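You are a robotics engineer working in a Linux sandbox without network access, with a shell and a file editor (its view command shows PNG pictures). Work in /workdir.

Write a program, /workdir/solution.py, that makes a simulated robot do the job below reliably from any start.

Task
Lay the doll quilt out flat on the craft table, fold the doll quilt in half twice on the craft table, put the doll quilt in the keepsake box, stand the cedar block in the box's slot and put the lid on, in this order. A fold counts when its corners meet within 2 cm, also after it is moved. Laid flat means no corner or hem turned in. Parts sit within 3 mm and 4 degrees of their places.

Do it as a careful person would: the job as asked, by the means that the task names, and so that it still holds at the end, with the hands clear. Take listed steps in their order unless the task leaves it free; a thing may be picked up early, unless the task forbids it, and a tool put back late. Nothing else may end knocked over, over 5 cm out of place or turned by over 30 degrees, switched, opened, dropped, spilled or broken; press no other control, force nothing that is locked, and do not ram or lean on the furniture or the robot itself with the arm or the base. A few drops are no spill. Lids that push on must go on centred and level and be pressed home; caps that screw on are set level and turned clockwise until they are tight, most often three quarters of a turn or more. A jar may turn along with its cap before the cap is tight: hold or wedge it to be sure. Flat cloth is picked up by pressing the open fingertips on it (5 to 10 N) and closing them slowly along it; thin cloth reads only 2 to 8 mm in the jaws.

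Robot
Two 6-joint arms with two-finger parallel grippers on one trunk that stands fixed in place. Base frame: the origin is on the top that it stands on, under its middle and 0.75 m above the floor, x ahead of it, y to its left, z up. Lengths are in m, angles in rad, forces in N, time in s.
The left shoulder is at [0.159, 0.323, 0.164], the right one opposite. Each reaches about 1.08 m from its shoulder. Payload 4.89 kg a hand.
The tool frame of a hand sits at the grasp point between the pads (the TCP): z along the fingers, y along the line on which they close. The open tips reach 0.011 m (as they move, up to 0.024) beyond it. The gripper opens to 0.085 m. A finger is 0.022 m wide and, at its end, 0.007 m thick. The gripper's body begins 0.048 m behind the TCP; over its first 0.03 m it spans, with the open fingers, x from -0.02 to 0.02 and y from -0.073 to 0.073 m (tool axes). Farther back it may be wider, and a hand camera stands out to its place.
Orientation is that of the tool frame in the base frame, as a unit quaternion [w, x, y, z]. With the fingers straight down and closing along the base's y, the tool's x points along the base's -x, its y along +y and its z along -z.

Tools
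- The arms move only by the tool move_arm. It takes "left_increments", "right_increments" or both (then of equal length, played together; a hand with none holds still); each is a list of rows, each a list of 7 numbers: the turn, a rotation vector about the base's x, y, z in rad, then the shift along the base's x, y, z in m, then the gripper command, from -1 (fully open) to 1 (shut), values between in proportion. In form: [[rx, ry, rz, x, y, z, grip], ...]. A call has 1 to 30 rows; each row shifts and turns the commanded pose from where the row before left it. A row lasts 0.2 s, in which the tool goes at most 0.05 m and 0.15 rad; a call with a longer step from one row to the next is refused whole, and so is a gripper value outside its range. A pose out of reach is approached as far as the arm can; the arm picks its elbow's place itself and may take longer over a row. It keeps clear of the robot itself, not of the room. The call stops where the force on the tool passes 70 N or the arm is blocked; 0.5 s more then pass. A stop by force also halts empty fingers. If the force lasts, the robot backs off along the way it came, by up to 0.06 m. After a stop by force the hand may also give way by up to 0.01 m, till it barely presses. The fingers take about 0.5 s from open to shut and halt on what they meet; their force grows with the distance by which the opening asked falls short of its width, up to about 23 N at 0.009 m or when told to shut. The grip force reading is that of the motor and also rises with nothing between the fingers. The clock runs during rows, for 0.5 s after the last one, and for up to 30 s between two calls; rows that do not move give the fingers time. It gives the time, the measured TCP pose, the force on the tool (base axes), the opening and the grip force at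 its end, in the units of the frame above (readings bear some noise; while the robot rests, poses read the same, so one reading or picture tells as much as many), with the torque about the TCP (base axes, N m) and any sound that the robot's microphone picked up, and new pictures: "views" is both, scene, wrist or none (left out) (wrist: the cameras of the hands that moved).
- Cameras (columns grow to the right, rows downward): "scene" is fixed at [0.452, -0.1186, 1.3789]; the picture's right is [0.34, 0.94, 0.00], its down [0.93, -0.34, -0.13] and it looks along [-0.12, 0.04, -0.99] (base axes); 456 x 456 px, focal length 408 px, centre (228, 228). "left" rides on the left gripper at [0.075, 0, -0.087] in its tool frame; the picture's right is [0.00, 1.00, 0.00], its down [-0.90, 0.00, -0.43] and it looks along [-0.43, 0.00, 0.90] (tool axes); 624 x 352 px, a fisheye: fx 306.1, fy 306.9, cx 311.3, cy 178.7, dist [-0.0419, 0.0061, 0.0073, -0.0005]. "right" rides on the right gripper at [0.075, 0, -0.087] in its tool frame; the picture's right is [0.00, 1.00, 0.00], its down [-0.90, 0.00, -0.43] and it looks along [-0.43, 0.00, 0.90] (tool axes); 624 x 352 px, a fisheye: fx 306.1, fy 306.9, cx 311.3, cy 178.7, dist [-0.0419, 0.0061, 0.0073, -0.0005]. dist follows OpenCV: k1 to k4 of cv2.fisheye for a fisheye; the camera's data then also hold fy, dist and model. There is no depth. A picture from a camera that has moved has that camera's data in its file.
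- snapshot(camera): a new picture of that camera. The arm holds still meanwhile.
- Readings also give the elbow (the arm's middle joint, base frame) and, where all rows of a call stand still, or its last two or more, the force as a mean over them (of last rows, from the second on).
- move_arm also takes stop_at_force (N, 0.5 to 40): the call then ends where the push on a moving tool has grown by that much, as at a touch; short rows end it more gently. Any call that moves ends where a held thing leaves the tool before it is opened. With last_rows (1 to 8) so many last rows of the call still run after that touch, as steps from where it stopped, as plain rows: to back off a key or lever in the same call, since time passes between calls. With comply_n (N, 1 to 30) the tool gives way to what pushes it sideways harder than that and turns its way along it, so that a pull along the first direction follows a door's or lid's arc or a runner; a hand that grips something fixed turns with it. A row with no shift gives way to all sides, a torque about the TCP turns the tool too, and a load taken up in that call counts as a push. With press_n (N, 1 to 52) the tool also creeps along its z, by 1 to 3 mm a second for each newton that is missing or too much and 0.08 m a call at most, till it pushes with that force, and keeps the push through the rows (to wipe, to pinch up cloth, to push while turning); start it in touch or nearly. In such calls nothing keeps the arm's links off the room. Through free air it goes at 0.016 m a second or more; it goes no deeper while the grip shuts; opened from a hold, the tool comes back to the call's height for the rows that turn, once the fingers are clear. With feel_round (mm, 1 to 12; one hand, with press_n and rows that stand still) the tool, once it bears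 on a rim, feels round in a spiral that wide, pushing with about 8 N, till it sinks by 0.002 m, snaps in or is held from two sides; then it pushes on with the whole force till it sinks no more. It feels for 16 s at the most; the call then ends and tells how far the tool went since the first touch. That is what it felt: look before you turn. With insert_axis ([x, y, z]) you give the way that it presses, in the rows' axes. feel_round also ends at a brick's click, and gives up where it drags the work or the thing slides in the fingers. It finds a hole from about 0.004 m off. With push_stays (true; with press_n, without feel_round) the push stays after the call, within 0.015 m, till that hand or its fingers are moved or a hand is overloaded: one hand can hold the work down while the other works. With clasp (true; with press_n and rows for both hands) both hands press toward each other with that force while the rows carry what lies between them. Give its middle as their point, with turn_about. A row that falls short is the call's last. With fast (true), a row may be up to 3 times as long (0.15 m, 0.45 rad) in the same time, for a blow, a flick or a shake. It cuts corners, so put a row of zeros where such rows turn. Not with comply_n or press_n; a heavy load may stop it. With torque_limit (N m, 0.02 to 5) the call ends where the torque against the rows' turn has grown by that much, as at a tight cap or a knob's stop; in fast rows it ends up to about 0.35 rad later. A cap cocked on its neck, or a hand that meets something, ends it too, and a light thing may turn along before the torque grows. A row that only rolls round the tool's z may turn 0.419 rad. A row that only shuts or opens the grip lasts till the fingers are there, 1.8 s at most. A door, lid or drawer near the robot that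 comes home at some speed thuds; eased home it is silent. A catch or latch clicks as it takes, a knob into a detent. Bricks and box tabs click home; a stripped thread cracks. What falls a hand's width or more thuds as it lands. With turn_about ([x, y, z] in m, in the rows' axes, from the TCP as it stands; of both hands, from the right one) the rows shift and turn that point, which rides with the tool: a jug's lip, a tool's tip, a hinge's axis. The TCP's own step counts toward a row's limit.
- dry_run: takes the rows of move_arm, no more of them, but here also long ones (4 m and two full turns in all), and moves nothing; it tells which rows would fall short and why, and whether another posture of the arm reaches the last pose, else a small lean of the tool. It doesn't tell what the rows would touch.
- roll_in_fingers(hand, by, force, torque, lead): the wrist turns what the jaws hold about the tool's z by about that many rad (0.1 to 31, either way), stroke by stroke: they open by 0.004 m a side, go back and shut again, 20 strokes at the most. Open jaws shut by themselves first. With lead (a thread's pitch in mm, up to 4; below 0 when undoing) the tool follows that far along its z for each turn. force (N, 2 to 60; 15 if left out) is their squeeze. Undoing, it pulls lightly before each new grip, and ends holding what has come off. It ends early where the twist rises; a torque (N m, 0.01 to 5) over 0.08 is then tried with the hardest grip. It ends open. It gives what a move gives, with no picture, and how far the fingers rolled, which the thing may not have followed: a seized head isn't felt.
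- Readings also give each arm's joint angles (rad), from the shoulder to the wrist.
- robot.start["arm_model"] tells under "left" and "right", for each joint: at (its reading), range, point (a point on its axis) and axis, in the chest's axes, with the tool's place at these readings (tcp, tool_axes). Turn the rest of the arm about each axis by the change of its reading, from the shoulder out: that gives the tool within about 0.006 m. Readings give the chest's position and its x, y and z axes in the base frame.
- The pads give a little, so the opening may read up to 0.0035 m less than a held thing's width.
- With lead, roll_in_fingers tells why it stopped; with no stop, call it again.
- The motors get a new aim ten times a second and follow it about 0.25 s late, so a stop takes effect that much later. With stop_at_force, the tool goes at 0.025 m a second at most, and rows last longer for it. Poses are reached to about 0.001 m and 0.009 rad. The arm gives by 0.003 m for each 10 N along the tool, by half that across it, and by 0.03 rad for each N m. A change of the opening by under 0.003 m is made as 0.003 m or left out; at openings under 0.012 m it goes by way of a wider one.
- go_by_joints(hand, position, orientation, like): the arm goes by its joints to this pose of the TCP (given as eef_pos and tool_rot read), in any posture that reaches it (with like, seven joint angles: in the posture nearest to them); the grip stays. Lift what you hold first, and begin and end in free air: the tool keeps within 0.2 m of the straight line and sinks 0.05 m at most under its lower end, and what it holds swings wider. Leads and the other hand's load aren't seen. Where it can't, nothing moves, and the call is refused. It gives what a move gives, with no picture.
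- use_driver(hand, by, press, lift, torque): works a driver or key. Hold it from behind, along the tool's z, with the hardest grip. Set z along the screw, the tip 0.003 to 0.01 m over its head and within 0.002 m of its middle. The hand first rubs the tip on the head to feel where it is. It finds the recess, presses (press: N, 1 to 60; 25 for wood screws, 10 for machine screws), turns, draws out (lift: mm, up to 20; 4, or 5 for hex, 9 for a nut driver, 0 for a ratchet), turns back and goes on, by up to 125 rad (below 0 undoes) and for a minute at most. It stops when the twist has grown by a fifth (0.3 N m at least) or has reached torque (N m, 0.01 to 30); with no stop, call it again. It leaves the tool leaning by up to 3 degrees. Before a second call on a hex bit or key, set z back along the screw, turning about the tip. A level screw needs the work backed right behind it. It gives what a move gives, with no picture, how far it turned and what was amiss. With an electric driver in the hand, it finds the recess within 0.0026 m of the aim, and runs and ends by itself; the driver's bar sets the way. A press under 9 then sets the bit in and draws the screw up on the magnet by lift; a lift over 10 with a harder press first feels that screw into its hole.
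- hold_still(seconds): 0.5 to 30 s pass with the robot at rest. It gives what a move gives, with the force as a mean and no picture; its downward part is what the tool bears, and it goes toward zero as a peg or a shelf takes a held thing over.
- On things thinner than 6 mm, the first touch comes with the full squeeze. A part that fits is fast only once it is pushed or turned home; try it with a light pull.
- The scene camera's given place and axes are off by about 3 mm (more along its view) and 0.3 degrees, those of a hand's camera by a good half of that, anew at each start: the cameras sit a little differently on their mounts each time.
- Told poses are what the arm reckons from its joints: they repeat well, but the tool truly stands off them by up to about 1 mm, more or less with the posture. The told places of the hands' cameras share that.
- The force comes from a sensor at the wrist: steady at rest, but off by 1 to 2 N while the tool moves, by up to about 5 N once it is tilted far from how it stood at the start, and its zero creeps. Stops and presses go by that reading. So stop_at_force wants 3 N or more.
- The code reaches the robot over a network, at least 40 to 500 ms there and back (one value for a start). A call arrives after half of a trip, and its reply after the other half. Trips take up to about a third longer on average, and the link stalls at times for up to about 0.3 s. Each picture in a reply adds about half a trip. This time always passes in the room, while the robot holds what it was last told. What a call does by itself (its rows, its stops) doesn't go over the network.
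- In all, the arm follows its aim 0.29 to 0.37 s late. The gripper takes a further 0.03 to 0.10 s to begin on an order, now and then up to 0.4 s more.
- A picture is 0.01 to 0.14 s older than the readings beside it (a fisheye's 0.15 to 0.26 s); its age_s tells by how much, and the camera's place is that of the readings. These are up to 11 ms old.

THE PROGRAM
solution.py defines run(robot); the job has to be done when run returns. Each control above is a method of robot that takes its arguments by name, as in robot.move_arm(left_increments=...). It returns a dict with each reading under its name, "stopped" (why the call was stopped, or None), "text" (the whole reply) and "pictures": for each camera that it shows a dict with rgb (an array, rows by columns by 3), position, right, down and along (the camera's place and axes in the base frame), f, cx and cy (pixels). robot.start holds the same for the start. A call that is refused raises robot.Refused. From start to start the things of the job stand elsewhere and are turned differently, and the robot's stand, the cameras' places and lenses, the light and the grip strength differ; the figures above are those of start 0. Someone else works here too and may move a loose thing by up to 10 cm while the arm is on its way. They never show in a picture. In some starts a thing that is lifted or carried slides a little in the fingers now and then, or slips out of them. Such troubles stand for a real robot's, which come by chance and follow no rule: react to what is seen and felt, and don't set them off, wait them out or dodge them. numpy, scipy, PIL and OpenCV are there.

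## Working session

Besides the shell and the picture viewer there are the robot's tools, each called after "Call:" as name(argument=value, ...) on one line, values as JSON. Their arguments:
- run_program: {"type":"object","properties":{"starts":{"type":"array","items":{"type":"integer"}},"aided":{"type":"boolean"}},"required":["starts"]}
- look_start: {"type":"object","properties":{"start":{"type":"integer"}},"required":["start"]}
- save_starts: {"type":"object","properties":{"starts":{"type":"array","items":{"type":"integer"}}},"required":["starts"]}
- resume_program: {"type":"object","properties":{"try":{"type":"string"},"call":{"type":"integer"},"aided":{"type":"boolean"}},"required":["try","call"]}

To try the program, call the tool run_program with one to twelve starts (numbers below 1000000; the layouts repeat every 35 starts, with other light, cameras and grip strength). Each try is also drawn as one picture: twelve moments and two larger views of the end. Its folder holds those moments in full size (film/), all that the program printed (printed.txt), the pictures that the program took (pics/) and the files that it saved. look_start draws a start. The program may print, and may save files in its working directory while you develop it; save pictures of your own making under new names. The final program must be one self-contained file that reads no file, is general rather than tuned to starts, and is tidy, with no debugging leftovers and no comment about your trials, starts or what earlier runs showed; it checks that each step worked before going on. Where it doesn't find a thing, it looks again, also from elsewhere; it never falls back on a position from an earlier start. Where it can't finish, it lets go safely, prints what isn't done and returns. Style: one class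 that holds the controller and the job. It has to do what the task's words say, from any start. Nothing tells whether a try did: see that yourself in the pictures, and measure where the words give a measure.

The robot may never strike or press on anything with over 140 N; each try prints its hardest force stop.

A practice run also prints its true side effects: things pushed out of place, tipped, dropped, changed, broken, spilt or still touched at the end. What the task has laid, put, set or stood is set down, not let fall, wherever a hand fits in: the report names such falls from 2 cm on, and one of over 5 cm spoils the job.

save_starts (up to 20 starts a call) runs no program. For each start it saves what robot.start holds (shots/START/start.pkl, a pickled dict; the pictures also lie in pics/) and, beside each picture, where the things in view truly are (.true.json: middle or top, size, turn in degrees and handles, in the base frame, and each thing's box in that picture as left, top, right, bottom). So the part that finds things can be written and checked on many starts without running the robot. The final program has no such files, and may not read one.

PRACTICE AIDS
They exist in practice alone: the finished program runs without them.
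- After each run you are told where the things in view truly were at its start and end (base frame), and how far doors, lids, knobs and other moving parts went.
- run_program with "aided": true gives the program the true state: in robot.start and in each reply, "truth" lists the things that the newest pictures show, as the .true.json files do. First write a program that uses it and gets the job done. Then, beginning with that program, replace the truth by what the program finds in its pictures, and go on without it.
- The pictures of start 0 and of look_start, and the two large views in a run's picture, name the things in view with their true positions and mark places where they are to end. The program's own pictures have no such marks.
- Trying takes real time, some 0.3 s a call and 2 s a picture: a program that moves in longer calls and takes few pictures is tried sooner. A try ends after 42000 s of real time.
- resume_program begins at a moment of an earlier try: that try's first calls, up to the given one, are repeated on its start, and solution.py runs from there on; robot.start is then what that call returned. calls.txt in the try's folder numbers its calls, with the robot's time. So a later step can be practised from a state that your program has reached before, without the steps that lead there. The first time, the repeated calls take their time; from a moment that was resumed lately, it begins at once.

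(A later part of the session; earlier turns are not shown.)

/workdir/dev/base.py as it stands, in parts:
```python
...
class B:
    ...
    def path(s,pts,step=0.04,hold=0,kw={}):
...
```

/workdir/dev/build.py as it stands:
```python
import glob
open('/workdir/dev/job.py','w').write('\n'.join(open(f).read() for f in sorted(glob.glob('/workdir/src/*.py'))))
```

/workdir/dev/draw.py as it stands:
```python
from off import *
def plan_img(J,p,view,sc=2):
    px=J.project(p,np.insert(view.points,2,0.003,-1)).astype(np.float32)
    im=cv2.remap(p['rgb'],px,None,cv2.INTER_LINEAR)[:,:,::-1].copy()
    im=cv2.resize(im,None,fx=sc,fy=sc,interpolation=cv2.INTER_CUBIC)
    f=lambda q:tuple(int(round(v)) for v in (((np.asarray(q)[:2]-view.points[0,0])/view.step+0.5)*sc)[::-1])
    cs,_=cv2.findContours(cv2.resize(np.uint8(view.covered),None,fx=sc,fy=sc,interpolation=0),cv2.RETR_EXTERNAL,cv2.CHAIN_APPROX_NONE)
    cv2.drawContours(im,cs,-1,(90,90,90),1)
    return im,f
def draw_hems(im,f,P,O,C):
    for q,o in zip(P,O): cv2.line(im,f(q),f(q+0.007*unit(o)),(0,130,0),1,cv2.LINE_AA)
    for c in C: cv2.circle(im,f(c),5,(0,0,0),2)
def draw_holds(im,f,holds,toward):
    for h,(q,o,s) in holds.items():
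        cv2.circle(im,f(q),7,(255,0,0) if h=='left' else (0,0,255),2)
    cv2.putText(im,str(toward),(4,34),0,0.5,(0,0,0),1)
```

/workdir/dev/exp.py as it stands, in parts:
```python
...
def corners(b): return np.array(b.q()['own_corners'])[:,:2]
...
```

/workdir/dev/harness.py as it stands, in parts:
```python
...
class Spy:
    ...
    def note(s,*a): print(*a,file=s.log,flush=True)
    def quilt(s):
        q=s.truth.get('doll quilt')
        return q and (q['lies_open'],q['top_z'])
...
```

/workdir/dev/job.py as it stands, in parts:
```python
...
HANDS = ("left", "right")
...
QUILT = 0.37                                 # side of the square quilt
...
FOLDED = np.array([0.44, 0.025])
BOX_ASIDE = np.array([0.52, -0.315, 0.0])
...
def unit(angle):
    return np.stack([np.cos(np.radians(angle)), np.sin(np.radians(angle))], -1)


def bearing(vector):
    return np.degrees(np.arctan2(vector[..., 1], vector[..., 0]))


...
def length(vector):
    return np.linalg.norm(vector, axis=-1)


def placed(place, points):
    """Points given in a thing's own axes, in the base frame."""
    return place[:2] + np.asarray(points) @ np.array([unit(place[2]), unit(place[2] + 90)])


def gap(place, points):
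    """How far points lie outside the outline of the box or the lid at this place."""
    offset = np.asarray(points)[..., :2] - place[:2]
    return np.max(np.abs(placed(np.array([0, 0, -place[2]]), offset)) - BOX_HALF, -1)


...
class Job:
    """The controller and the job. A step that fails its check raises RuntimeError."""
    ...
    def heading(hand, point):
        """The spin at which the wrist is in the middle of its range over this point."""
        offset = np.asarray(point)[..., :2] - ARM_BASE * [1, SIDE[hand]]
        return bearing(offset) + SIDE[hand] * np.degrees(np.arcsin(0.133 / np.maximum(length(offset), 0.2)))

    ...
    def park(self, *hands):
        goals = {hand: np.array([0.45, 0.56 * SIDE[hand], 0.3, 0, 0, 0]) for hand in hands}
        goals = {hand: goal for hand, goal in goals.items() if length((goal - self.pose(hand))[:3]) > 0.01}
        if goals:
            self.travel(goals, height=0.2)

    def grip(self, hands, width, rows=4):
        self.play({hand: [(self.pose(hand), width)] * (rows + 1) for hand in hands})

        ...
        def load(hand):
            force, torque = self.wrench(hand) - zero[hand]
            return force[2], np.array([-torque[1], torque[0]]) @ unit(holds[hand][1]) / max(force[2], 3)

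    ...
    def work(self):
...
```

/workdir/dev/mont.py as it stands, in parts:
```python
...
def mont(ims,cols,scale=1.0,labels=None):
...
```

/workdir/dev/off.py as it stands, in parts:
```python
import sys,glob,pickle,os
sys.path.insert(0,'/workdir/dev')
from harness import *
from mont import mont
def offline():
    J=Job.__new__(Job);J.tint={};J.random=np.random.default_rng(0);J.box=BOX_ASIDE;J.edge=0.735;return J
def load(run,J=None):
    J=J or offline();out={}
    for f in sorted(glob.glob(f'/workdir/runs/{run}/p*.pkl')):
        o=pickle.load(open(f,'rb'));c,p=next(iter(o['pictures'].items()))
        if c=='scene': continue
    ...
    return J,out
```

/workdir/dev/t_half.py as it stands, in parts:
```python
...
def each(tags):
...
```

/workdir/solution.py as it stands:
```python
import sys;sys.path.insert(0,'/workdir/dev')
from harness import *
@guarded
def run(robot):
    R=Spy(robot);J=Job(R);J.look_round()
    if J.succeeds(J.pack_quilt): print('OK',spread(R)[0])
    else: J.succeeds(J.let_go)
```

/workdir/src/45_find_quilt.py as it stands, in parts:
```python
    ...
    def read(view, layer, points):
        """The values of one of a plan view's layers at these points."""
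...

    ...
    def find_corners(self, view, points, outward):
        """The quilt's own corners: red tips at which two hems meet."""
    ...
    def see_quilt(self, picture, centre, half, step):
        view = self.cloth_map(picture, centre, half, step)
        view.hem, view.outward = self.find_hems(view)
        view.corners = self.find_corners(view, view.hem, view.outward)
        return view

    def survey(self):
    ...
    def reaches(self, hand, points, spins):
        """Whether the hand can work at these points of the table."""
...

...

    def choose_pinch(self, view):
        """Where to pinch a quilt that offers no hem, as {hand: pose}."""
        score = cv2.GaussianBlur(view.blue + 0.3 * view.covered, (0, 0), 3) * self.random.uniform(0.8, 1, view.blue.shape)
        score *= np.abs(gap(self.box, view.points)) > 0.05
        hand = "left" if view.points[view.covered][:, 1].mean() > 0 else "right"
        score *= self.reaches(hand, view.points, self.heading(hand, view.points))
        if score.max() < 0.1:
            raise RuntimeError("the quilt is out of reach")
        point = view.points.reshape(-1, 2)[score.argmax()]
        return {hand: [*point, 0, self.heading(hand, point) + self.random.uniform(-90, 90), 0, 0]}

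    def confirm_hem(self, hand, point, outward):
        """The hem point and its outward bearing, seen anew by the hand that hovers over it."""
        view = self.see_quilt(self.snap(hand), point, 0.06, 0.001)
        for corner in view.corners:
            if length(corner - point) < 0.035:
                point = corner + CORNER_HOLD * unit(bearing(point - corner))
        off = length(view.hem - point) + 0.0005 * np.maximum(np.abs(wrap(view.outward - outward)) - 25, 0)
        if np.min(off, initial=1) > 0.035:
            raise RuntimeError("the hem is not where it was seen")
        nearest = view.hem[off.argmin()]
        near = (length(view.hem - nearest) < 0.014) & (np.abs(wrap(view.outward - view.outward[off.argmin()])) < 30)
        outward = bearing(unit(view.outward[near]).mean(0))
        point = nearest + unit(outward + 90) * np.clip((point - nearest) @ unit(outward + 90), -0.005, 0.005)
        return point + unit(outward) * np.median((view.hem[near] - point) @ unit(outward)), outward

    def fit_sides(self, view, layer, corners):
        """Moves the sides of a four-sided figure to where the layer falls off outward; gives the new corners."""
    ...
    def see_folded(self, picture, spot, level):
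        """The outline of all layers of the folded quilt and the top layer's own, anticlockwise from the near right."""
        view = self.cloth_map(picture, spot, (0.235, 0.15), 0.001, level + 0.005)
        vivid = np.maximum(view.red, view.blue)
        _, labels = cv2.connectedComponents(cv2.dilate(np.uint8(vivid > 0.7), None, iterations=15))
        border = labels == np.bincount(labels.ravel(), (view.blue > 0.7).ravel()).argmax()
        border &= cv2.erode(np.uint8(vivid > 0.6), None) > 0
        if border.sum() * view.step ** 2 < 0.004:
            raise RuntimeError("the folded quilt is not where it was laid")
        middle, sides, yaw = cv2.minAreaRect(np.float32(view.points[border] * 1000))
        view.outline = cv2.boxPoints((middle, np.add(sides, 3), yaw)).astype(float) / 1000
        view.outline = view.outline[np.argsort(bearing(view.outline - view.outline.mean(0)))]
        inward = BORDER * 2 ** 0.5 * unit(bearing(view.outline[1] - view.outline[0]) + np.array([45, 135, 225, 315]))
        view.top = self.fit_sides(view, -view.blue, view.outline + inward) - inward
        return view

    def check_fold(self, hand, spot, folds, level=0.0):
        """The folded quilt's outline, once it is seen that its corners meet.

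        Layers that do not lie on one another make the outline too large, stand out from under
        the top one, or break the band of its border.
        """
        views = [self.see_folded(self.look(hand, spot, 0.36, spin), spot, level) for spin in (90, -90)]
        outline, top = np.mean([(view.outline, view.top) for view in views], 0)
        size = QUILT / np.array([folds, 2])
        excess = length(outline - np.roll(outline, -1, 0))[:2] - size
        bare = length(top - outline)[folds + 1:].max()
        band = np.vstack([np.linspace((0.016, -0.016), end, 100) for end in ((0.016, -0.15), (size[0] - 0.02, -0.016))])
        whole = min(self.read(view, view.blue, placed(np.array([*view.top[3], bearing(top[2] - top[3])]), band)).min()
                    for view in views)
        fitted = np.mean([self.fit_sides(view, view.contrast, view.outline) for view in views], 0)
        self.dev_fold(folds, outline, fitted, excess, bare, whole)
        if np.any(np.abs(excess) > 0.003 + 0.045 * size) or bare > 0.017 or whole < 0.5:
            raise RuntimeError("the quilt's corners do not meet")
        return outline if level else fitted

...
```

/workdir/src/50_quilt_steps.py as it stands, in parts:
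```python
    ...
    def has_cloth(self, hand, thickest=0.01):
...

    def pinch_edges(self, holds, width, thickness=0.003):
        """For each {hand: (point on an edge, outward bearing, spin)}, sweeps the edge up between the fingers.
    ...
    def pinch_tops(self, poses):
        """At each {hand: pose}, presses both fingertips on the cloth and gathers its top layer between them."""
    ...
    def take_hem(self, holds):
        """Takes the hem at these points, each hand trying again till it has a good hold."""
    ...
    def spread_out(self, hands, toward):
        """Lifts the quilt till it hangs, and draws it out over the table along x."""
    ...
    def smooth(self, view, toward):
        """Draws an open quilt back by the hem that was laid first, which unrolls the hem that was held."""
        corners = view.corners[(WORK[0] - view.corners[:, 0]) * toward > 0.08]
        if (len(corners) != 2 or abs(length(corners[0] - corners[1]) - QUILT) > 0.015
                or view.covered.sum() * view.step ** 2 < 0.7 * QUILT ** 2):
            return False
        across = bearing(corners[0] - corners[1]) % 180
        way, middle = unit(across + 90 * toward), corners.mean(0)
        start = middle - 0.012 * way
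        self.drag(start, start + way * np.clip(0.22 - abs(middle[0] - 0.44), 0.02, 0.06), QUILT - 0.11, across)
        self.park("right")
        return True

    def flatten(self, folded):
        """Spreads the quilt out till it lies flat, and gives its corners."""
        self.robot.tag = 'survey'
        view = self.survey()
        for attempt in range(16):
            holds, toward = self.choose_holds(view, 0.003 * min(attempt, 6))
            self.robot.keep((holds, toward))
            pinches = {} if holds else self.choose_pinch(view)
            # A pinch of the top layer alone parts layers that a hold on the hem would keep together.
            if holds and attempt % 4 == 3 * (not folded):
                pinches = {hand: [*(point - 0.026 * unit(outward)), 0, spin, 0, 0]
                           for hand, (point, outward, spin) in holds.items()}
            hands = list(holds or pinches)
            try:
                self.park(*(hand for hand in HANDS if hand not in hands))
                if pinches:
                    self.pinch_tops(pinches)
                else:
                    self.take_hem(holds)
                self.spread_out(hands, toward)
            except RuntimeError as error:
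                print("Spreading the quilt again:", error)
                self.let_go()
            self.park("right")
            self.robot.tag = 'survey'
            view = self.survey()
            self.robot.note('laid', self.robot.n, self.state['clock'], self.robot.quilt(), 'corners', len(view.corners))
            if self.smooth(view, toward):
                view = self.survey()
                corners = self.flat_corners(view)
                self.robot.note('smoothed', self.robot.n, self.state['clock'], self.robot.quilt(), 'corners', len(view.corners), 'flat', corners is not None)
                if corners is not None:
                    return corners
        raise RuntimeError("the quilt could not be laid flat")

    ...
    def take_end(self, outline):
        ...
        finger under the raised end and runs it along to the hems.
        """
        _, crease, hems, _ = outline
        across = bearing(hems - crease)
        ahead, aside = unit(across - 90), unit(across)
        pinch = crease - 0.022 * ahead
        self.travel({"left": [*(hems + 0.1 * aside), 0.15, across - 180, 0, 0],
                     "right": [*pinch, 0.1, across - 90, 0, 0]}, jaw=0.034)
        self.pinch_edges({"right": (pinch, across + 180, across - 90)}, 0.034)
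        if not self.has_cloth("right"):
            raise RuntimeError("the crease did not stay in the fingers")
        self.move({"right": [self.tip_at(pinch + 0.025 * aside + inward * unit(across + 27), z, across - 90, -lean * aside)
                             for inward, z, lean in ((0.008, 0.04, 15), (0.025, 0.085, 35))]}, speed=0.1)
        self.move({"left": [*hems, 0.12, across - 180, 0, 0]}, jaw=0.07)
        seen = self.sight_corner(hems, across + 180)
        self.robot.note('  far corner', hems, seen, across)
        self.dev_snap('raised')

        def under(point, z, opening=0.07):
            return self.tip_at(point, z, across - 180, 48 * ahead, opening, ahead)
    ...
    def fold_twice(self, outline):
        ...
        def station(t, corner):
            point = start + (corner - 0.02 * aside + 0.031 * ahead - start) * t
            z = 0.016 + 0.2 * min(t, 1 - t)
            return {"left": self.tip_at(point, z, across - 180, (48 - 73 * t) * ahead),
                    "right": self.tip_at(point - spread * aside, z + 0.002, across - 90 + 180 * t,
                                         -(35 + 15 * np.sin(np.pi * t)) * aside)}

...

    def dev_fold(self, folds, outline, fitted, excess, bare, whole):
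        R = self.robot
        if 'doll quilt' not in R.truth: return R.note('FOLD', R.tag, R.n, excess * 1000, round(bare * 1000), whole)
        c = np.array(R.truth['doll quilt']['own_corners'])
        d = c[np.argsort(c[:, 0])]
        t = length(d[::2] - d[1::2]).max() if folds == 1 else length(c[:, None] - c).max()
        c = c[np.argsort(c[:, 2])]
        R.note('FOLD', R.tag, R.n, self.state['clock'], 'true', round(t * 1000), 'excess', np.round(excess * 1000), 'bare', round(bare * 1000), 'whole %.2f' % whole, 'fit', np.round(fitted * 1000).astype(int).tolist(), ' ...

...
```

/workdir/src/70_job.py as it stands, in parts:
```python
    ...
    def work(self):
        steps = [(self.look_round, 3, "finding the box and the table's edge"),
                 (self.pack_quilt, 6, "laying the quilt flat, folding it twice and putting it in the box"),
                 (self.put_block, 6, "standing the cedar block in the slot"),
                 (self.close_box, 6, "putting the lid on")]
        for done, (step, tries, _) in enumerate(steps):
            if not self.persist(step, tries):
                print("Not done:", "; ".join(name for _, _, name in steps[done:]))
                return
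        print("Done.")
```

```bash
cd /workdir && python - <<'E'
import re
def sub(f,a,b):
    s=open(f).read();assert s.count(a)==1,(f,a,s.count(a));open(f,'w').write(s.replace(a,b))
f='src/45_find_quilt.py'
s=open(f).read();i=s.index('    def choose_pinch');j=s.index('    def confirm_hem')
s=s[:i]+'''    def choose_pinch(self, view):
        """Where to pinch the top layer, as {hand: pose}: inward of the border, where it leaves no kink."""
        middle = view.points[view.covered].mean(0)
        hand = "left" if middle[1] > 0 else "right"
        points = view.points + 0.04 * unit(bearing(middle - view.points)) + self.random.uniform(-0.008, 0.008, 2)
        score = cv2.GaussianBlur(view.blue + 0.3 * view.covered, (0, 0), 0.02 / view.step)
        score *= (np.abs(gap(self.box, points)) > 0.06) & self.reaches(hand, points, self.heading(hand, points))
        if score.max() < 0.1:
            raise RuntimeError("the quilt is out of reach")
        point = points.reshape(-1, 2)[score.argmax()]
        return {hand: [*point, 0, self.heading(hand, point) + self.random.uniform(-90, 90), 0, 0]}

'''+s[j:]
open(f,'w').write(s)
sub(f,'''        view.corners = self.find_corners(view, view.hem, view.outward)
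''','''        view.corners = self.find_corners(view, view.hem, view.outward)
        view.openness = view.covered.sum() * (step / QUILT) ** 2
''')
sub(f,'''        view.top = self.fit_sides(view, -view.blue, view.outline + inward) - inward
''','''        view.top = self.fit_sides(view, -view.blue, view.outline + inward) - inward
        depth, across = placed(np.array([0, 0, -bearing(inward[3])]), view.points[view.covered & (vivid > 0.5)]).T
        view.tip = np.ptp(across[depth < depth.min() + 0.003])
''')
sub(f,'''        the top one, or break the band of its border.
''','''        the top one, or break the band of its border. A corner tucked in underneath blunts the tip.
''')
sub(f,'''        fitted = np.mean([self.fit_sides(view, view.contrast''','''        blunt = folds == 1 and np.mean([view.tip for view in views]) > 0.019
        fitted = np.mean([self.fit_sides(view, view.contrast''')
sub(f,'self.dev_fold(folds, outline, fitted, excess, bare, whole)','self.dev_fold(folds, outline, fitted, excess, bare, whole, np.mean([view.tip for view in views]))')
sub(f,'if np.any(np.abs(excess) > 0.003 + 0.045 * size) or bare > 0.017 or whole < 0.5:','if np.any(np.abs(excess) > 0.07 * size + level / 3) or bare > 0.017 or whole < 0.5 or blunt:')
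f='src/50_quilt_steps.py'
sub(f,'''        if (len(corners) != 2 or abs(length(corners[0] - corners[1]) - QUILT) > 0.015
                or view.covered.sum() * view.step ** 2 < 0.7 * QUILT ** 2):
''','''        if len(corners) != 2 or abs(length(corners[0] - corners[1]) - QUILT) > 0.015 or view.openness < 0.7:
''')
s=open(f).read();i=s.index('            pinches = {} if holds');j=s.index('            except RuntimeError as error:\n                print("Spreading')
s=s[:i]+'''            # A pinch of the top layer alone parts layers that a hold on the hem would keep together.
            folded = (folded or attempt in (7, 11)) and view.openness < 0.6
            pinch = self.choose_pinch(view) if folded or not holds else None
            # Laid the other way, the quilt is turned over, which brings a stubborn tuck to the top.
            if attempt in (6, 9, 12):
                toward = -toward
            hands = list(pinch or holds)
            try:
                self.park(*(hand for hand in HANDS if hand not in hands))
                if pinch:
                    self.pinch_tops(pinch)
                else:
                    self.take_hem(holds)
                self.spread_out(hands, toward)
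                folded = False
'''+s[j:]
open(f,'w').write(s)
sub(f,'''        self.pinch_edges({"right": (pinch, across + 180, across - 90)}, 0.034)
        if not self.has_cloth("right"):
            raise RuntimeError("the crease did not stay in the fingers")
''','''        for thickest in (0.0037, 0.0037, 0.01):
            self.pinch_edges({"right": (pinch, across + 180, across - 90)}, 0.034)
            if self.has_cloth("right", thickest):
                break
            self.grip(["right"], 0.034, rows=2)
        else:
            raise RuntimeError("the crease did not stay in the fingers")
''')
sub(f,'0.02 * aside + 0.031 * ahead','0.02 * aside + 0.035 * ahead')
sub(f,'def dev_fold(self, folds, outline, fitted, excess, bare, whole):','def dev_fold(self, folds, outline, fitted, excess, bare, whole, tip):')
sub(f,"'whole %.2f' % whole, 'fit', np.round(fitted * 1000).astype(int).tolist(), ","'whole %.2f' % whole, 'tip', round(tip * 1000), ")
sub(f,"self.robot.quilt(), 'corners', len(view.corners))\n","self.robot.quilt(), 'corners', len(view.corners), 'open %.2f' % view.openness, 'toward', toward)\n")
sub('src/70_job.py','(self.pack_quilt, 6,','(self.pack_quilt, 8,')
E
python dev/build.py; cat dev/t_checks.py; cat > dev/t_tip.py <<'E'
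import sys;sys.path.insert(0,'/workdir/dev')
from t_half import *
print([(name,t,round(1000*np.mean([J.see_folded(p,FOLDED,0).tip for p in pics]))) for name,t,J,pics,flat in each(['half'])])
E
python dev/t_tip.py
```

```text
from pics import *
# replays check_fold on the pictures of unaided runs
ims=[];lab=[]
for run in sorted(glob.glob(f'/workdir/runs/{sys.argv[1]}_start*')):
    J,P=loadpics(os.path.basename(run));ks=sorted(P)
    for a,b in zip(ks,ks[1:]):
        p,q=P[a],P[b]
        if abs(p['position'][2]-0.36)<0.004 and abs(q['position'][2]-0.36)<0.004 and length(p['position']-q['position'])<0.01:
            spot=(p['position']+q['position'])[:2]/2;box=p['cam']=='right';folds=1 if not box and spot[0]>0.4 else 2
            it=iter((p,q));J.look=lambda *a:next(it);res=[]
            J.dev_fold=lambda *a:res.extend(a)
            try: J.check_fold('left',spot,folds,FLOOR_Z*box);ok='ok'
            except RuntimeError as e: ok='FAIL'
            t=f"{run.split('start')[1]} {a} {'box' if box else folds} {ok}"
            print(t,*((np.round(res[3]*1000),round(res[4]*1000),round(float(res[5]),2)) if res else ()))
            g=J.grid(spot,(0.21 if folds==1 else 0.13,0.13),0.0007);px=J.project(p,np.insert(g,2,0.005+0.006*box,-1)).astype(np.float32)
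            im=cv2.remap(p['rgb'][...,::-1].copy(),px,None,cv2.INTER_LINEAR)[::-1,::-1];im=np.pad(im,((0,601-len(im)),(0,0),(0,0)))
            if ok=='FAIL' or box or len(sys.argv)>2: ims.append(np.ascontiguousarray(im));lab.append(t)
cv2.imwrite('/workdir/viz/a.png',mont(ims,6,0.67,lab))
[('092_0:22', 6, 12), ('092_1:25', 14, 7), ('092_1:51', 7, 11), ('092_3:21', 7, 8), ('092_3:75', 12, 7), ('092_4:25', 10, 8), ('092_4:54', 6, 11), ('092_4:91', 30, 22), ('092_5:17', 10, 11), ('092_6:15', 8, 9), ('092_8:23', 10, 8), ('092_9:21', 14, 8), ('092_9:55', 12, 6), ('095_4:10', 15, 8), ('098_46:38', 19, 9), ('098_47:22', 13, 13), ('098_48:24', 9, 8), ('098_49:19', 9, 8), ('098_50:39', 11, 10), ('098_51:17', 8, 8), ('098_52:42', 9, 9), ('098_53:19', 44, 28), ('098_54:26', 7, 7), ('098_55:23', 11, 8), ('098_76:15', 26, 8)]
```

```bash
cd /workdir && sed -i 's/for view in views\]) > 0.019/for view in views]) > 0.018/' src/45_find_quilt.py && python dev/build.py && cat > dev/t_pinch.py <<'E'
import sys;sys.path.insert(0,'/workdir/dev')
from draw import *
ims=[];lab=[]
for run in sorted(glob.glob('/workdir/runs/092_*')):
    if not os.path.exists(run+'/log.txt'): continue
    J,P=load(os.path.basename(run));prev='';seen=False
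    for n,p in P.items():
        first='survey' in p['tag'] and 'survey' not in prev and 'close' not in prev
        prev=p['tag']
        if not first: continue
        if n+1 in P and 'survey' in P[n+1]['tag']: prev='';continue
        aim=p['position'][:2];v=J.see_quilt(p,aim,(0.33,0.25),0.002)
        b=p['truth'].get('keepsake box');J.box=np.array([*b['centre'][:2],b['yaw']]) if b else BOX_ASIDE
        im,f=plan_img(J,p,v,0.8)
        try:
            h,pose=next(iter(J.choose_pinch(v).items()));cv2.circle(im,f(pose[:2]),6,(255,0,0),2)
        except RuntimeError: h='none'
        ims.append(im);lab.append(f"{run.split('start')[1]}:{n} {v.openness:.2f} {h}")
cv2.imwrite('/workdir/viz/a.png',mont(ims,8,1,lab))
E
python dev/t_pinch.py
```

```text
(no output)
```

View /workdir/viz/a.png

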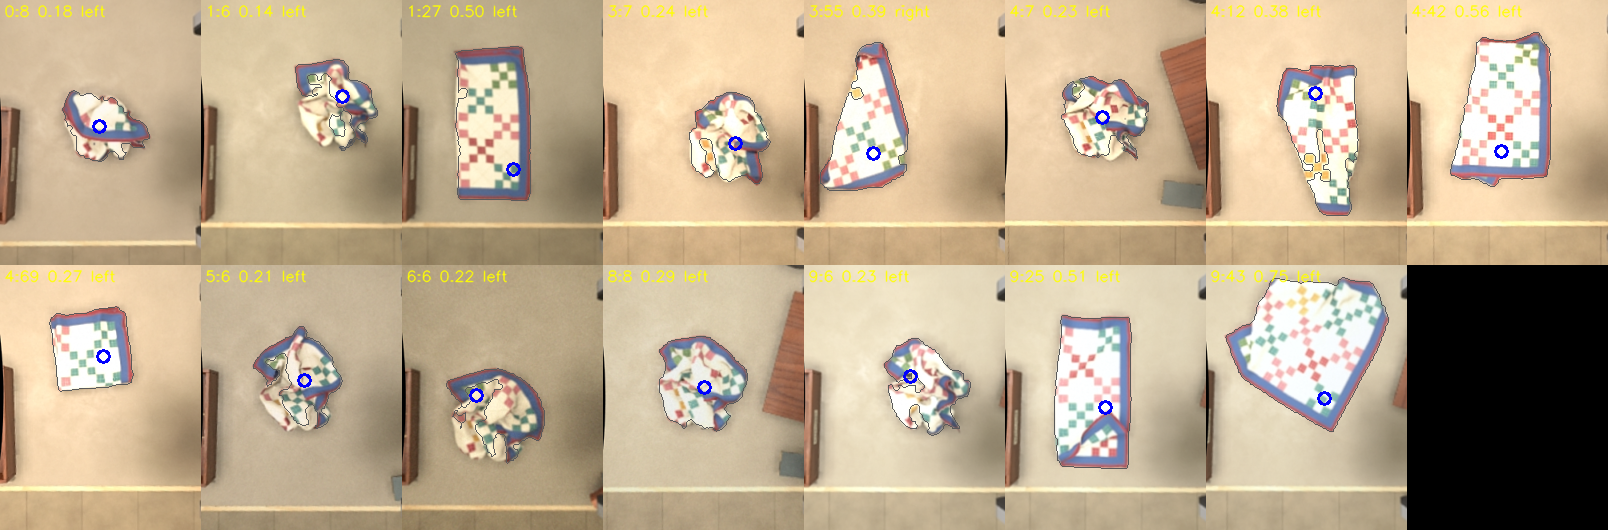

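```bash
cd /workdir && cat > dev/full.py <<'E'
import sys,os;sys.path.insert(0,'/workdir/dev')
from harness import *
FORCE=(57,58,59)
@guarded
def run(robot):
    R=Spy(robot);J=Job(R)
    R.note(os.getcwd())
    if any(os.getcwd().endswith(f'start{n}') for n in FORCE):
        real=J.pack_quilt;n=[0]
        def twice():
            n[0]+=1;real()
            if n[0]==1: raise RuntimeError('forced')
        J.pack_quilt=twice
    J.work()
    R.note('END',J.state['clock'],*[(k,R.truth[k]['centre'],R.truth[k]['yaw'],R.truth[k]['tilt']) for k in ('keepsake box','cedar block','keepsake box lid') if k in R.truth])
E
cp dev/full.py solution.py
```

```text
(no output)
```

Call:
run_program(starts=[57,58,59,61,62,64,65,67,68,69,91,95], aided=true)

```text
start 57: the program ran to its end; ended at 1353 s after 598 calls; force stops 0; side effects: none; picture: runs/099_start57/film.png
truly, at the start (base frame, m): doll quilt middle [0.388, 0.017, 0.022], its own corners [[0.415, -0.006, 0.001], [0.481, 0.122, 0.014], [0.345, 0.116, 0.001], [0.326, -0.105, 0.001]], 28% lying open; craft table top [0.34, 0.05, 0.0], turned 90.0 degrees; keepsake box top [0.524, -0.206, 0.006], turned 81.0 degrees; keepsake box middle [0.505, -0.203, 0.032], turned 81.0 degrees; cedar block middle [0.698, 0.339, 0.03], turned -77.0 degrees; keepsake box lid middle [0.436, 0.449, 0.022], turned 91.0 degrees; cedar block board middle [0.665, 0.369, 0.004], turned 97.0 degrees
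truly, at the end (base frame, m): craft table top [0.34, 0.05, 0.0], turned 90.0 degrees; keepsake box middle [0.509, -0.204, 0.032], turned 81.0 degrees; keepsake box lid middle [0.509, -0.204, 0.079], turned 81.0 degrees; cedar block board middle [0.665, 0.369, 0.004], turned 97.0 degrees
Failed: forced
Done.

start 58: the program ran to its end; ended at 2702 s after 1217 calls; force stops 1, the hardest at 81 N; side effects: none; picture: runs/099_start58/film.png
truly, at the start (base frame, m): doll quilt middle [0.428, 0.017, 0.021], its own corners [[0.452, -0.013, 0.001], [0.538, 0.069, 0.002], [0.425, 0.085, 0.001], [0.358, -0.1, 0.002]], 30% lying open; craft table top [0.34, 0.05, 0.0], turned 90.0 degrees; keepsake box top [0.532, -0.269, 0.006], turned -18.0 degrees; keepsake box middle [0.538, -0.251, 0.032], turned -18.0 degrees; cedar block middle [0.7, 0.442, 0.009], turned 175.0 degrees; keepsake box lid middle [0.432, 0.443, 0.022], turned -168.0 degrees; cedar block board middle [0.649, 0.364, 0.004], turned 79.0 degrees
truly, at the end (base frame, m): craft table top [0.34, 0.05, 0.0], turned 90.0 degrees; keepsake box middle [0.541, -0.251, 0.032], turned -17.0 degrees; keepsake box lid middle [0.54, -0.252, 0.079], turned 164.0 degrees; cedar block board middle [0.649, 0.364, 0.004], turned 79.0 degrees
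Failed: forced
Failed: the crease did not stay in the fingers
Failed: the quilt's corners do not meet
Spreading the quilt again: the cloth did not stay in the fingers
Done.

start 59: the program ran to its end; ended at 1979 s after 846 calls; force stops 0; side effects: none; picture: runs/099_start59/film.png
truly, at the start (base frame, m): doll quilt middle [0.47, 0.09, 0.022], its own corners [[0.489, 0.061, 0.001], [0.554, 0.187, 0.012], [0.491, 0.204, 0.001], [0.387, 0.016, 0.003]], 25% lying open; craft table top [0.34, 0.05, 0.0], turned 90.0 degrees; keepsake box top [0.551, -0.253, 0.006], turned -12.0 degrees; keepsake box middle [0.555, -0.234, 0.032], turned -12.0 degrees; cedar block middle [0.686, 0.368, 0.03], turned 96.0 degrees; keepsake box lid middle [0.401, 0.431, 0.022], turned -117.0 degrees; cedar block board middle [0.654, 0.357, 0.004], turned 76.0 degrees
truly, at the end (base frame, m): craft table top [0.34, 0.05, 0.0], turned 90.0 degrees; keepsake box middle [0.557, -0.23, 0.032], turned -10.0 degrees; keepsake box lid middle [0.556, -0.231, 0.079], turned -10.0 degrees; cedar block board middle [0.654, 0.357, 0.004], turned 76.0 degrees
Failed: forced
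Spreading the quilt again: the cloth did not stay in the fingers
Done.

start 61: the program ran to its end; ended at 966 s after 407 calls; force stops 0; side effects: none; picture: runs/099_start61/film.png
truly, at the start (base frame, m): doll quilt middle [0.477, 0.092, 0.02], its own corners [[0.492, 0.048, 0.001], [0.572, 0.166, 0.016], [0.513, 0.234, 0.001], [0.388, 0.005, 0.005]], 31% lying open; craft table top [0.29, 0.1, 0.0], turned 90.0 degrees; keepsake box top [0.486, -0.168, 0.006], turned -16.0 degrees; keepsake box middle [0.491, -0.149, 0.032], turned -16.0 degrees; cedar block middle [0.681, 0.455, 0.009], turned -63.0 degrees; keepsake box lid middle [0.38, 0.484, 0.022], turned 99.0 degrees; cedar block board middle [0.612, 0.438, 0.004], turned 96.0 degrees
truly, at the end (base frame, m): craft table top [0.29, 0.1, 0.0], turned 90.0 degrees; keepsake box middle [0.486, -0.155, 0.032], turned -11.0 degrees; keepsake box lid middle [0.485, -0.156, 0.079], turned 169.0 degrees; cedar block board middle [0.612, 0.438, 0.004], turned 96.0 degrees
Failed: stopped in row 5 (left hand): the held thing left the tool; the commanded pose is now the measured one
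Done.

start 62: the program ran to its end; ended at 9973 s after 4257 calls; force stops 6, the hardest at 100 N; side effects: none; picture: runs/099_start62/film.png
truly, at the start (base frame, m): doll quilt middle [0.377, 0.151, 0.026], its own corners [[0.394, 0.124, 0.001], [0.467, 0.248, 0.014], [0.379, 0.25, 0.001], [0.316, 0.055, 0.003]], 22% lying open; craft table top [0.29, 0.1, 0.0], turned 90.0 degrees; keepsake box top [0.475, -0.304, 0.006], turned 93.0 degrees; keepsake box middle [0.456, -0.305, 0.032], turned 93.0 degrees; cedar block middle [0.594, 0.458, 0.03], turned -154.0 degrees; keepsake box lid middle [0.371, 0.472, 0.022], turned 167.0 degrees; cedar block board middle [0.597, 0.452, 0.004], turned 69.0 degrees
truly, at the end (base frame, m): doll quilt middle [0.402, 0.058, 0.001], its own corners [[0.587, 0.244, 0.005], [0.562, -0.095, 0.001], [0.213, -0.123, 0.001], [0.218, 0.239, 0.009]], 98% lying open; craft table top [0.29, 0.1, 0.0], turned 90.0 degrees; keepsake box top [0.526, -0.295, 0.006], turned 178.0 degrees; keepsake box middle [0.525, -0.314, 0.032], turned 178.0 degrees; cedar block middle [0.594, 0.458, 0.03], turned -154.0 degrees; keepsake box lid middle [0.371, 0.472, 0.022], turned 167.0 degrees; cedar block board middle [0.597, 0.452, 0.004], turned 69.0 degrees
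Failed: the quilt's corners do not meet
Failed: the quilt's corners do not meet
Spreading the quilt again: a hand did not reach its pose
Failed: the quilt could not be laid flat
Failed: the quilt could not be laid flat
Spreading the quilt again: the hem is not where it was seen
Spreading the quilt again: stopped in row 30 (left hand): the held thing left the tool; the commanded pose is now the measured one
Spreading the quilt again: the hem did not stay in the fingers
Failed: the quilt could not be laid flat
Spreading the quilt again: a hand did not reach its pose
Failed: the quilt could not be laid flat
Failed: the quilt could not be laid flat
Spreading the quilt again: stopped in row 28 (left hand): the held thing left the tool; the commanded pose is now the measured one
Spreading the quilt again: the hem is not where it was seen
Failed: the quilt could not be laid flat
Not done: laying the quilt flat, folding it twice and putting it in the box; standing the cedar block in the slot; putting the lid on

start 64: the program ran to its end; ended at 882 s after 346 calls; force stops 0; side effects: none; picture: runs/099_start64/film.png
truly, at the start (base frame, m): doll quilt middle [0.446, 0.144, 0.023], its own corners [[0.459, 0.111, 0.001], [0.554, 0.214, 0.015], [0.463, 0.222, 0.001], [0.365, 0.061, 0.004]], 26% lying open; craft table top [0.29, 0.1, 0.0], turned 90.0 degrees; keepsake box top [0.433, -0.247, 0.006], turned 1.0 degrees; keepsake box middle [0.432, -0.228, 0.032], turned 1.0 degrees; cedar block middle [0.652, 0.372, 0.03], turned 115.0 degrees; keepsake box lid middle [0.367, 0.468, 0.022], turned 35.0 degrees
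truly, at the end (base frame, m): doll quilt middle [0.43, -0.24, 0.01], its own corners [[0.343, -0.15, 0.01], [0.34, -0.153, 0.009], [0.342, -0.147, 0.008], [0.349, -0.149, 0.007]], 25% lying open; craft table top [0.29, 0.1, 0.0], turned 90.0 degrees; keepsake box middle [0.433, -0.223, 0.032], turned 0.0 degrees; keepsake box lid middle [0.433, -0.223, 0.079], turned 0.0 degrees; cedar block board middle [0.628, 0.415, 0.004], turned 86.0 degrees
Done.

start 65: the program ran to its end; ended at 2704 s after 1163 calls; force stops 0; side effects: none; picture: runs/099_start65/film.png
truly, at the start (base frame, m): doll quilt middle [0.475, 0.082, 0.021], its own corners [[0.492, 0.044, 0.001], [0.585, 0.103, 0.002], [0.505, 0.143, 0.001], [0.376, 0.038, 0.001]], 28% lying open; craft table top [0.29, 0.1, 0.0], turned 90.0 degrees; keepsake box top [0.45, -0.246, 0.006], turned -71.0 degrees; keepsake box middle [0.468, -0.24, 0.032], turned -71.0 degrees; cedar block middle [0.628, 0.393, 0.03], turned -36.0 degrees; keepsake box lid middle [0.355, 0.468, 0.022], turned -142.0 degrees
truly, at the end (base frame, m): craft table top [0.29, 0.1, 0.0], turned 90.0 degrees; keepsake box middle [0.467, -0.237, 0.032], turned -70.0 degrees; keepsake box lid middle [0.467, -0.237, 0.079], turned 110.0 degrees; cedar block board middle [0.626, 0.438, 0.004], turned 83.0 degrees
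Failed: the quilt's corners do not meet
Spreading the quilt again: the hem is not where it was seen
Failed: the quilt's corners do not meet
Failed: the cedar block did not go into the slot
Failed: the cedar block did not go into the slot
Done.

start 67: the program ran to its end; ended at 884 s after 380 calls; force stops 0; side effects: none; picture: runs/099_start67/film.png
truly, at the start (base frame, m): doll quilt middle [0.498, 0.019, 0.021], its own corners [[0.518, -0.013, 0.001], [0.598, 0.064, 0.005], [0.521, 0.103, 0.001], [0.411, -0.092, 0.02]], 28% lying open; craft table top [0.34, 0.05, 0.0], turned 90.0 degrees; keepsake box top [0.5, -0.218, 0.006], turned -84.0 degrees; keepsake box middle [0.519, -0.216, 0.032], turned -84.0 degrees; cedar block middle [0.682, 0.364, 0.03], turned 45.0 degrees; keepsake box lid middle [0.405, 0.44, 0.022], turned 61.0 degrees; cedar block board middle [0.67, 0.335, 0.004], turned 86.0 degrees
truly, at the end (base frame, m): craft table top [0.34, 0.05, 0.0], turned 90.0 degrees; keepsake box middle [0.516, -0.213, 0.032], turned -84.0 degrees; keepsake box lid middle [0.516, -0.214, 0.079], turned 96.0 degrees; cedar block board middle [0.67, 0.335, 0.004], turned 86.0 degrees
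Done.

start 68: the program ran to its end; ended at 7543 s after 3159 calls; force stops 1, the hardest at 91 N; side effects: none; picture: runs/099_start68/film.png
truly, at the start (base frame, m): doll quilt middle [0.399, 0.094, 0.021], its own corners [[0.416, 0.063, 0.001], [0.49, 0.187, 0.006], [0.415, 0.186, 0.018], [0.318, -0.018, 0.002]], 30% lying open; craft table top [0.34, 0.05, 0.0], turned 90.0 degrees; keepsake box top [0.569, -0.223, 0.006], turned 82.0 degrees; keepsake box middle [0.55, -0.22, 0.032], turned 82.0 degrees; cedar block middle [0.718, 0.287, 0.009], turned 26.0 degrees; keepsake box lid middle [0.41, 0.417, 0.022], turned -39.0 degrees; cedar block board middle [0.676, 0.361, 0.004], turned 79.0 degrees
truly, at the end (base frame, m): doll quilt middle [0.379, 0.061, 0.002], its own corners [[0.522, -0.162, 0.001], [0.593, 0.196, 0.001], [0.233, 0.274, 0.001], [0.192, -0.053, 0.001]], 95% lying open; craft table top [0.34, 0.05, 0.0], turned 90.0 degrees; keepsake box top [0.52, -0.337, 0.006], turned 1.0 degrees; keepsake box middle [0.52, -0.318, 0.032], turned 1.0 degrees; cedar block middle [0.718, 0.287, 0.009], turned 26.0 degrees; keepsake box lid middle [0.328, 0.55, 0.022], turned 0.0 degrees; cedar block board middle [0.676, 0.361, 0.004], turned 79.0 degrees
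Spreading the quilt again: a hand did not reach its pose
Failed: the quilt's corners do not meet
Failed: the quilt's corners do not meet
Failed: the quilt could not be laid flat
Failed: the quilt's corners do not meet
Spreading the quilt again: the cloth did not stay in the fingers
Failed: the quilt's corners do not meet
Spreading the quilt again: the cloth did not stay in the fingers
Failed: the quilt could not be laid flat
Spreading the quilt again: a hand did not reach its pose
Spreading the quilt again: the hem did not stay in the fingers
Failed: the quilt could not be laid flat
Failed: the quilt could not be laid flat
Not done: laying the quilt flat, folding it twice and putting it in the box; standing the cedar block in the slot; putting the lid on

start 69: the program ran to its end; ended at 1437 s after 633 calls; force stops 0; side effects: none; picture: runs/099_start69/film.png
truly, at the start (base frame, m): doll quilt middle [0.413, 0.143, 0.021], its own corners [[0.436, 0.111, 0.001], [0.52, 0.166, 0.022], [0.418, 0.262, 0.001], [0.341, 0.099, 0.001]], 27% lying open; craft table top [0.29, 0.1, 0.0], turned 90.0 degrees; keepsake box top [0.468, -0.236, 0.006], turned -135.0 degrees; keepsake box middle [0.482, -0.249, 0.032], turned -135.0 degrees; cedar block middle [0.651, 0.353, 0.022], turned -11.0 degrees; keepsake box lid middle [0.385, 0.486, 0.022], turned -26.0 degrees; cedar block board middle [0.625, 0.419, 0.004], turned 93.0 degrees
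truly, at the end (base frame, m): doll quilt middle [0.458, -0.217, 0.009], its own corners [[0.333, -0.196, 0.015], [0.337, -0.201, 0.007], [0.333, -0.204, 0.008], [0.333, -0.207, 0.009]], 27% lying open; craft table top [0.29, 0.1, 0.0], turned 90.0 degrees; keepsake box top [0.464, -0.223, 0.006], turned -138.0 degrees; keepsake box middle [0.477, -0.237, 0.032], turned -138.0 degrees; cedar block middle [0.558, -0.328, 0.028], turned -138.0 degrees; keepsake box lid middle [0.477, -0.237, 0.079], turned 42.0 degrees; cedar block board middle [0.625, 0.419, 0.004], turned 93.0 degrees
Failed: the quilt's end is not in the fingers
Done.

start 91: the program ran to its end; ended at 2427 s after 1091 calls; force stops 0; side effects: none; picture: runs/099_start91/film.png
truly, at the start (base frame, m): doll quilt middle [0.422, 0.058, 0.022], its own corners [[0.437, 0.019, 0.001], [0.509, 0.132, 0.001], [0.433, 0.197, 0.014], [0.334, -0.059, 0.002]], 27% lying open; craft table top [0.34, 0.05, 0.0], turned 90.0 degrees; keepsake box top [0.476, -0.249, 0.006], turned -84.0 degrees; keepsake box middle [0.495, -0.247, 0.032], turned -84.0 degrees; cedar block middle [0.697, 0.37, 0.03], turned 172.0 degrees; keepsake box lid middle [0.471, 0.289, 0.022], turned 6.0 degrees; cedar block board middle [0.669, 0.372, 0.004], turned 93.0 degrees
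truly, at the end (base frame, m): craft table top [0.34, 0.05, 0.0], turned 90.0 degrees; keepsake box middle [0.494, -0.246, 0.032], turned -82.0 degrees; keepsake box lid middle [0.493, -0.246, 0.079], turned -83.0 degrees; cedar block board middle [0.669, 0.372, 0.004], turned 93.0 degrees
Failed: the quilt's corners do not meet
Spreading the quilt again: the cloth did not stay in the fingers
Failed: the quilt's corners do not meet
Spreading the quilt again: the cloth did not stay in the fingers
Failed: the quilt's corners do not meet
Done.

start 95: the program ran to its end; ended at 6093 s after 2562 calls; force stops 2, the hardest at 81 N; side effects: none; picture: runs/099_start95/film.png
truly, at the start (base frame, m): doll quilt middle [0.417, 0.044, 0.02], its own corners [[0.438, 0.013, 0.001], [0.511, 0.098, 0.007], [0.396, 0.168, 0.001], [0.307, -0.068, 0.002]], 28% lying open; craft table top [0.34, 0.05, 0.0], turned 90.0 degrees; keepsake box top [0.467, -0.24, 0.006], turned -86.0 degrees; keepsake box middle [0.486, -0.239, 0.032], turned -86.0 degrees; cedar block middle [0.605, 0.406, 0.009], turned 96.0 degrees; keepsake box lid middle [0.407, 0.426, 0.022], turned -162.0 degrees
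truly, at the end (base frame, m): craft table top [0.34, 0.05, 0.0], turned 90.0 degrees; keepsake box middle [0.482, -0.233, 0.032], turned -84.0 degrees; keepsake box lid middle [0.481, -0.233, 0.079], turned 96.0 degrees; cedar block board middle [0.679, 0.352, 0.004], turned 98.0 degrees
Failed: the quilt's corners do not meet
Failed: the quilt could not be laid flat
Spreading the quilt again: the hem is not where it was seen
Failed: the quilt could not be laid flat
Failed: the quilt could not be laid flat
Done.
```

```bash
cd /workdir; df -h /workdir | tail -1; for r in runs/099_*; do echo "== $r"; awk '/^laid/{n++} /^FOLD|^FAILED/{printf "[%d] %s\n", n, $0; n=0}' $r/log.txt | sed -E 's/ corners \[\[.*//; s/FOLD //; s/the quilt.s corners do not meet/nomeet/' | cut -c1-110; done
```

```text
/dev/vda        252G  7.1G   75G   9% /
== runs/099_start57
[3] half 23 436.9 true 10 excess [14.  2.] bare 9 whole 0.91 tip 8
[0] quarter 36 523.6 true 14 excess [2. 3.] bare 11 whole 0.92 tip 9
[0] boxed 48 595.0 true 12 excess [6. 0.] bare 8 whole 0.89 tip 6
[0] FAILED 48 595.0 forced
[3] half 65 945.7 true 26 excess [14.  1.] bare 7 whole 0.91 tip 8
[0] quarter 78 1029.8 true 17 excess [7. 6.] bare 14 whole 0.92 tip 7
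[0] boxed 90 1101.4 true 20 excess [3. 9.] bare 15 whole 0.91 tip 8
== runs/099_start58
[2] half 18 332.1 true 10 excess [16.  4.] bare 10 whole 0.93 tip 8
[0] quarter 31 414.3 true 14 excess [4. 7.] bare 10 whole 0.92 tip 14
[0] boxed 43 479.9 true 9 excess [5. 5.] bare 7 whole 0.90 tip 11
[0] FAILED 43 479.9 forced
[7] half 74 1120.4 true 11 excess [16.  4.] bare 6 whole 0.93 tip 8
[0] FAILED 74 1175.4 the crease did not stay in the fingers
[7] half 102 1764.0 true 40 excess [13.  4.] bare 9 whole 0.92 tip 11
[0] quarter 115 1851.6 true 41 excess [ 9. -1.] bare 16 whole 0.29 tip 9
[0] FAILED 115 1851.6 nomeet
[5] half 133 2245.9 true 18 excess [14.  2.] bare 9 whole 0.94 tip 10
[0] quarter 146 2330.8 true 22 excess [6. 3.] bare 11 whole 0.91 tip 17
[0] boxed 158 2397.2 true 25 excess [10.  8.] bare 15 whole 0.89 tip 23
== runs/099_start59
[3] half 21 414.8 true 19 excess [9. 3.] bare 10 whole 0.94 tip 7
[0] quarter 34 506.6 true 20 excess [5. 7.] bare 12 whole 0.90 tip 10
[0] boxed 46 574.6 true 19 excess [ 5. 10.] bare 14 whole 0.88 tip 5
[0] FAILED 46 574.6 forced
[10] half 93 1537.1 true 11 excess [13.  2.] bare 7 whole 0.78 tip 9
[0] quarter 106 1626.0 true 19 excess [4. 6.] bare 16 whole 0.91 tip 7
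[0] boxed 118 1694.0 true 21 excess [ 4. 14.] bare 16 whole 0.79 tip 9
== runs/099_start61
[3] half 22 429.6 true 9 excess [ 9. -0.] bare 8 whole 0.88 tip 11
[0] quarter 35 525.7 true 21 excess [ 6. 12.] bare 12 whole 0.91 tip 24
[0] boxed 47 595.1 true 19 excess [11.  6.] bare 14 whole 0.90 tip 21
[0] FAILED 72 860.0 stopped in row 5 (left hand): the held thing left the tool; the commanded pose is now the 
== runs/099_start62
[8] half 37 760.3 true 10 excess [9. 0.] bare 10 whole 0.85 tip 9
[0] quarter 50 851.8 true 19 excess [0. 5.] bare 9 whole 0.87 tip 14
[0] boxed 62 916.5 true 125 excess [-31. 101.] bare 17 whole 0.00 tip 28
[0] FAILED 62 916.5 nomeet
[11] half 113 2041.5 true 10 excess [14.  0.] bare 10 whole 0.84 tip 9
[0] quarter 126 2127.5 true 14 excess [ 3. -0.] bare 15 whole 0.85 tip 9
[0] boxed 138 2192.3 true 128 excess [-28. 100.] bare 21 whole 0.00 tip 29
[0] FAILED 138 2192.3 nomeet
[16] FAILED 190 3362.4 the quilt could not be laid flat
[16] FAILED 251 4661.7 the quilt could not be laid flat
[16] FAILED 317 6022.9 the quilt could not be laid flat
[16] FAILED 377 7271.1 the quilt could not be laid flat
[16] FAILED 433 8505.6 the quilt could not be laid flat
[16] FAILED 503 9959.8 the quilt could not be laid flat
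== runs/099_start64
[2] half 20 411.8 true 8 excess [11.  2.] bare 9 whole 0.88 tip 8
[0] quarter 33 508.2 true 9 excess [3. 5.] bare 10 whole 0.91 tip 7
[0] boxed 45 585.4 true 11 excess [4. 2.] bare 7 whole 0.91 tip 11
== runs/099_start65
[3] half 22 434.0 true 19 excess [12.  2.] bare 9 whole 0.91 tip 9
[0] quarter 35 520.1 true 19 excess [ 4. 11.] bare 12 whole 0.92 tip 20
[0] boxed 47 586.1 true 17 excess [ 9. 16.] bare 10 whole 0.92 tip 11
[0] FAILED 47 586.1 nomeet
[9] half 86 1400.8 true 8 excess [9. 2.] bare 9 whole 0.90 tip 8
[0] quarter 99 1491.0 true 11 excess [3. 5.] bare 8 whole 0.92 tip 14
[0] boxed 111 1557.3 true 16 excess [ 5. 15.] bare 8 whole 0.92 tip 9
[0] FAILED 111 1557.3 nomeet
[4] half 134 2020.8 true 5 excess [10.  1.] bare 8 whole 0.91 tip 7
[0] quarter 147 2106.5 true 13 excess [3. 3.] bare 8 whole 0.92 tip 10
[0] boxed 159 2177.8 true 16 excess [ 7. 13.] bare 8 whole 0.92 tip 7
[0] FAILED 173 2333.0 the cedar block did not go into the slot
[0] FAILED 184 2463.5 the cedar block did not go into the slot
== runs/099_start67
[2] half 21 417.2 true 10 excess [13.  2.] bare 10 whole 0.93 tip 8
[0] quarter 34 508.0 true 10 excess [4. 6.] bare 8 whole 0.92 tip 13
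[0] boxed 46 577.7 true 9 excess [5. 3.] bare 6 whole 0.90 tip 14
== runs/099_start68
[7] half 37 727.7 true 20 excess [14.  4.] bare 8 whole 0.93 tip 7
[0] quarter 50 822.0 true 20 excess [ 7. 11.] bare 16 whole 0.00 tip 7
[0] FAILED 50 822.0 nomeet
[5] half 73 1355.7 true 16 excess [17.  4.] bare 12 whole 0.91 tip 7
[0] quarter 86 1443.9 true 25 excess [9. 2.] bare 12 whole 0.00 tip 19
[0] FAILED 86 1443.9 nomeet
[16] FAILED 151 2950.0 the quilt could not be laid flat
[1] half 165 3191.8 true 43 excess [22.  3.] bare 9 whole 0.00 tip 6
[0] FAILED 165 3191.8 nomeet
[4] half 178 3521.0 true 20 excess [13.  2.] bare 11 whole 0.92 tip 7
[0] quarter 191 3611.3 true 19 excess [7. 8.] bare 14 whole 0.00 tip 6
[0] FAILED 191 3611.3 nomeet
[16] FAILED 246 4889.4 the quilt could not be laid flat
[16] FAILED 315 6323.3 the quilt could not be laid flat
[16] FAILED 372 7530.0 the quilt could not be laid flat
== runs/099_start69
[2] half 17 301.6 true 5 excess [9. 4.] bare 9 whole 0.90 tip 8
[0] FAILED 19 336.0 the quilt's end is not in the fingers
[9] half 52 1048.8 true 25 excess [9. 2.] bare 7 whole 0.89 tip 10
[0] quarter 65 1131.7 true 18 excess [5. 5.] bare 10 whole 0.90 tip 9
[0] boxed 77 1195.5 true 13 excess [7. 8.] bare 9 whole 0.87 tip 7
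== runs/099_start91
[1] half 18 331.5 true 5 excess [9. 2.] bare 13 whole 0.93 tip 6
[0] quarter 31 432.0 true 33 excess [ 9. -1.] bare 12 whole 0.14 tip 10
[0] FAILED 31 432.0 nomeet
[4] half 45 751.9 true 8 excess [10.  4.] bare 7 whole 0.94 tip 12
[0] quarter 58 830.9 true 18 excess [8. 2.] bare 17 whole 0.92 tip 19
[0] FAILED 58 830.9 nomeet
[5] half 77 1239.0 true 29 excess [16.  3.] bare 9 whole 0.93 tip 8
[0] quarter 90 1323.7 true 30 excess [2. 7.] bare 12 whole 0.93 tip 17
[0] boxed 102 1390.0 true 128 excess [-2. 51.] bare 3 whole 0.00 tip 13
[0] FAILED 102 1390.0 nomeet
[7] half 130 2002.4 true 38 excess [8. 2.] bare 11 whole 0.93 tip 10
[0] quarter 143 2086.8 true 39 excess [4. 2.] bare 8 whole 0.92 tip 11
[0] boxed 155 2153.2 true 16 excess [ 5. -0.] bare 6 whole 0.88 tip 16
== runs/099_start95
[1] half 14 269.8 true 9 excess [11.  1.] bare 9 whole 0.92 tip 12
[0] quarter 27 361.2 true 12 excess [0. 5.] bare 12 whole 0.93 tip 12
[0] boxed 39 430.8 true 147 excess [-26. 102.] bare 10 whole 0.00 tip 27
[0] FAILED 39 430.8 nomeet
[16] FAILED 107 1945.8 the quilt could not be laid flat
[16] FAILED 175 3413.7 the quilt could not be laid flat
[16] FAILED 245 4898.1 the quilt could not be laid flat
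[7] half 282 5661.0 true 19 excess [10.  2.] bare 7 whole 0.93 tip 8
[0] quarter 295 5751.1 true 12 excess [5. 4.] bare 14 whole 0.93 tip 9
[0] boxed 307 5822.3 true 14 excess [9. 5.] bare 11 whole 0.90 tip 16
```

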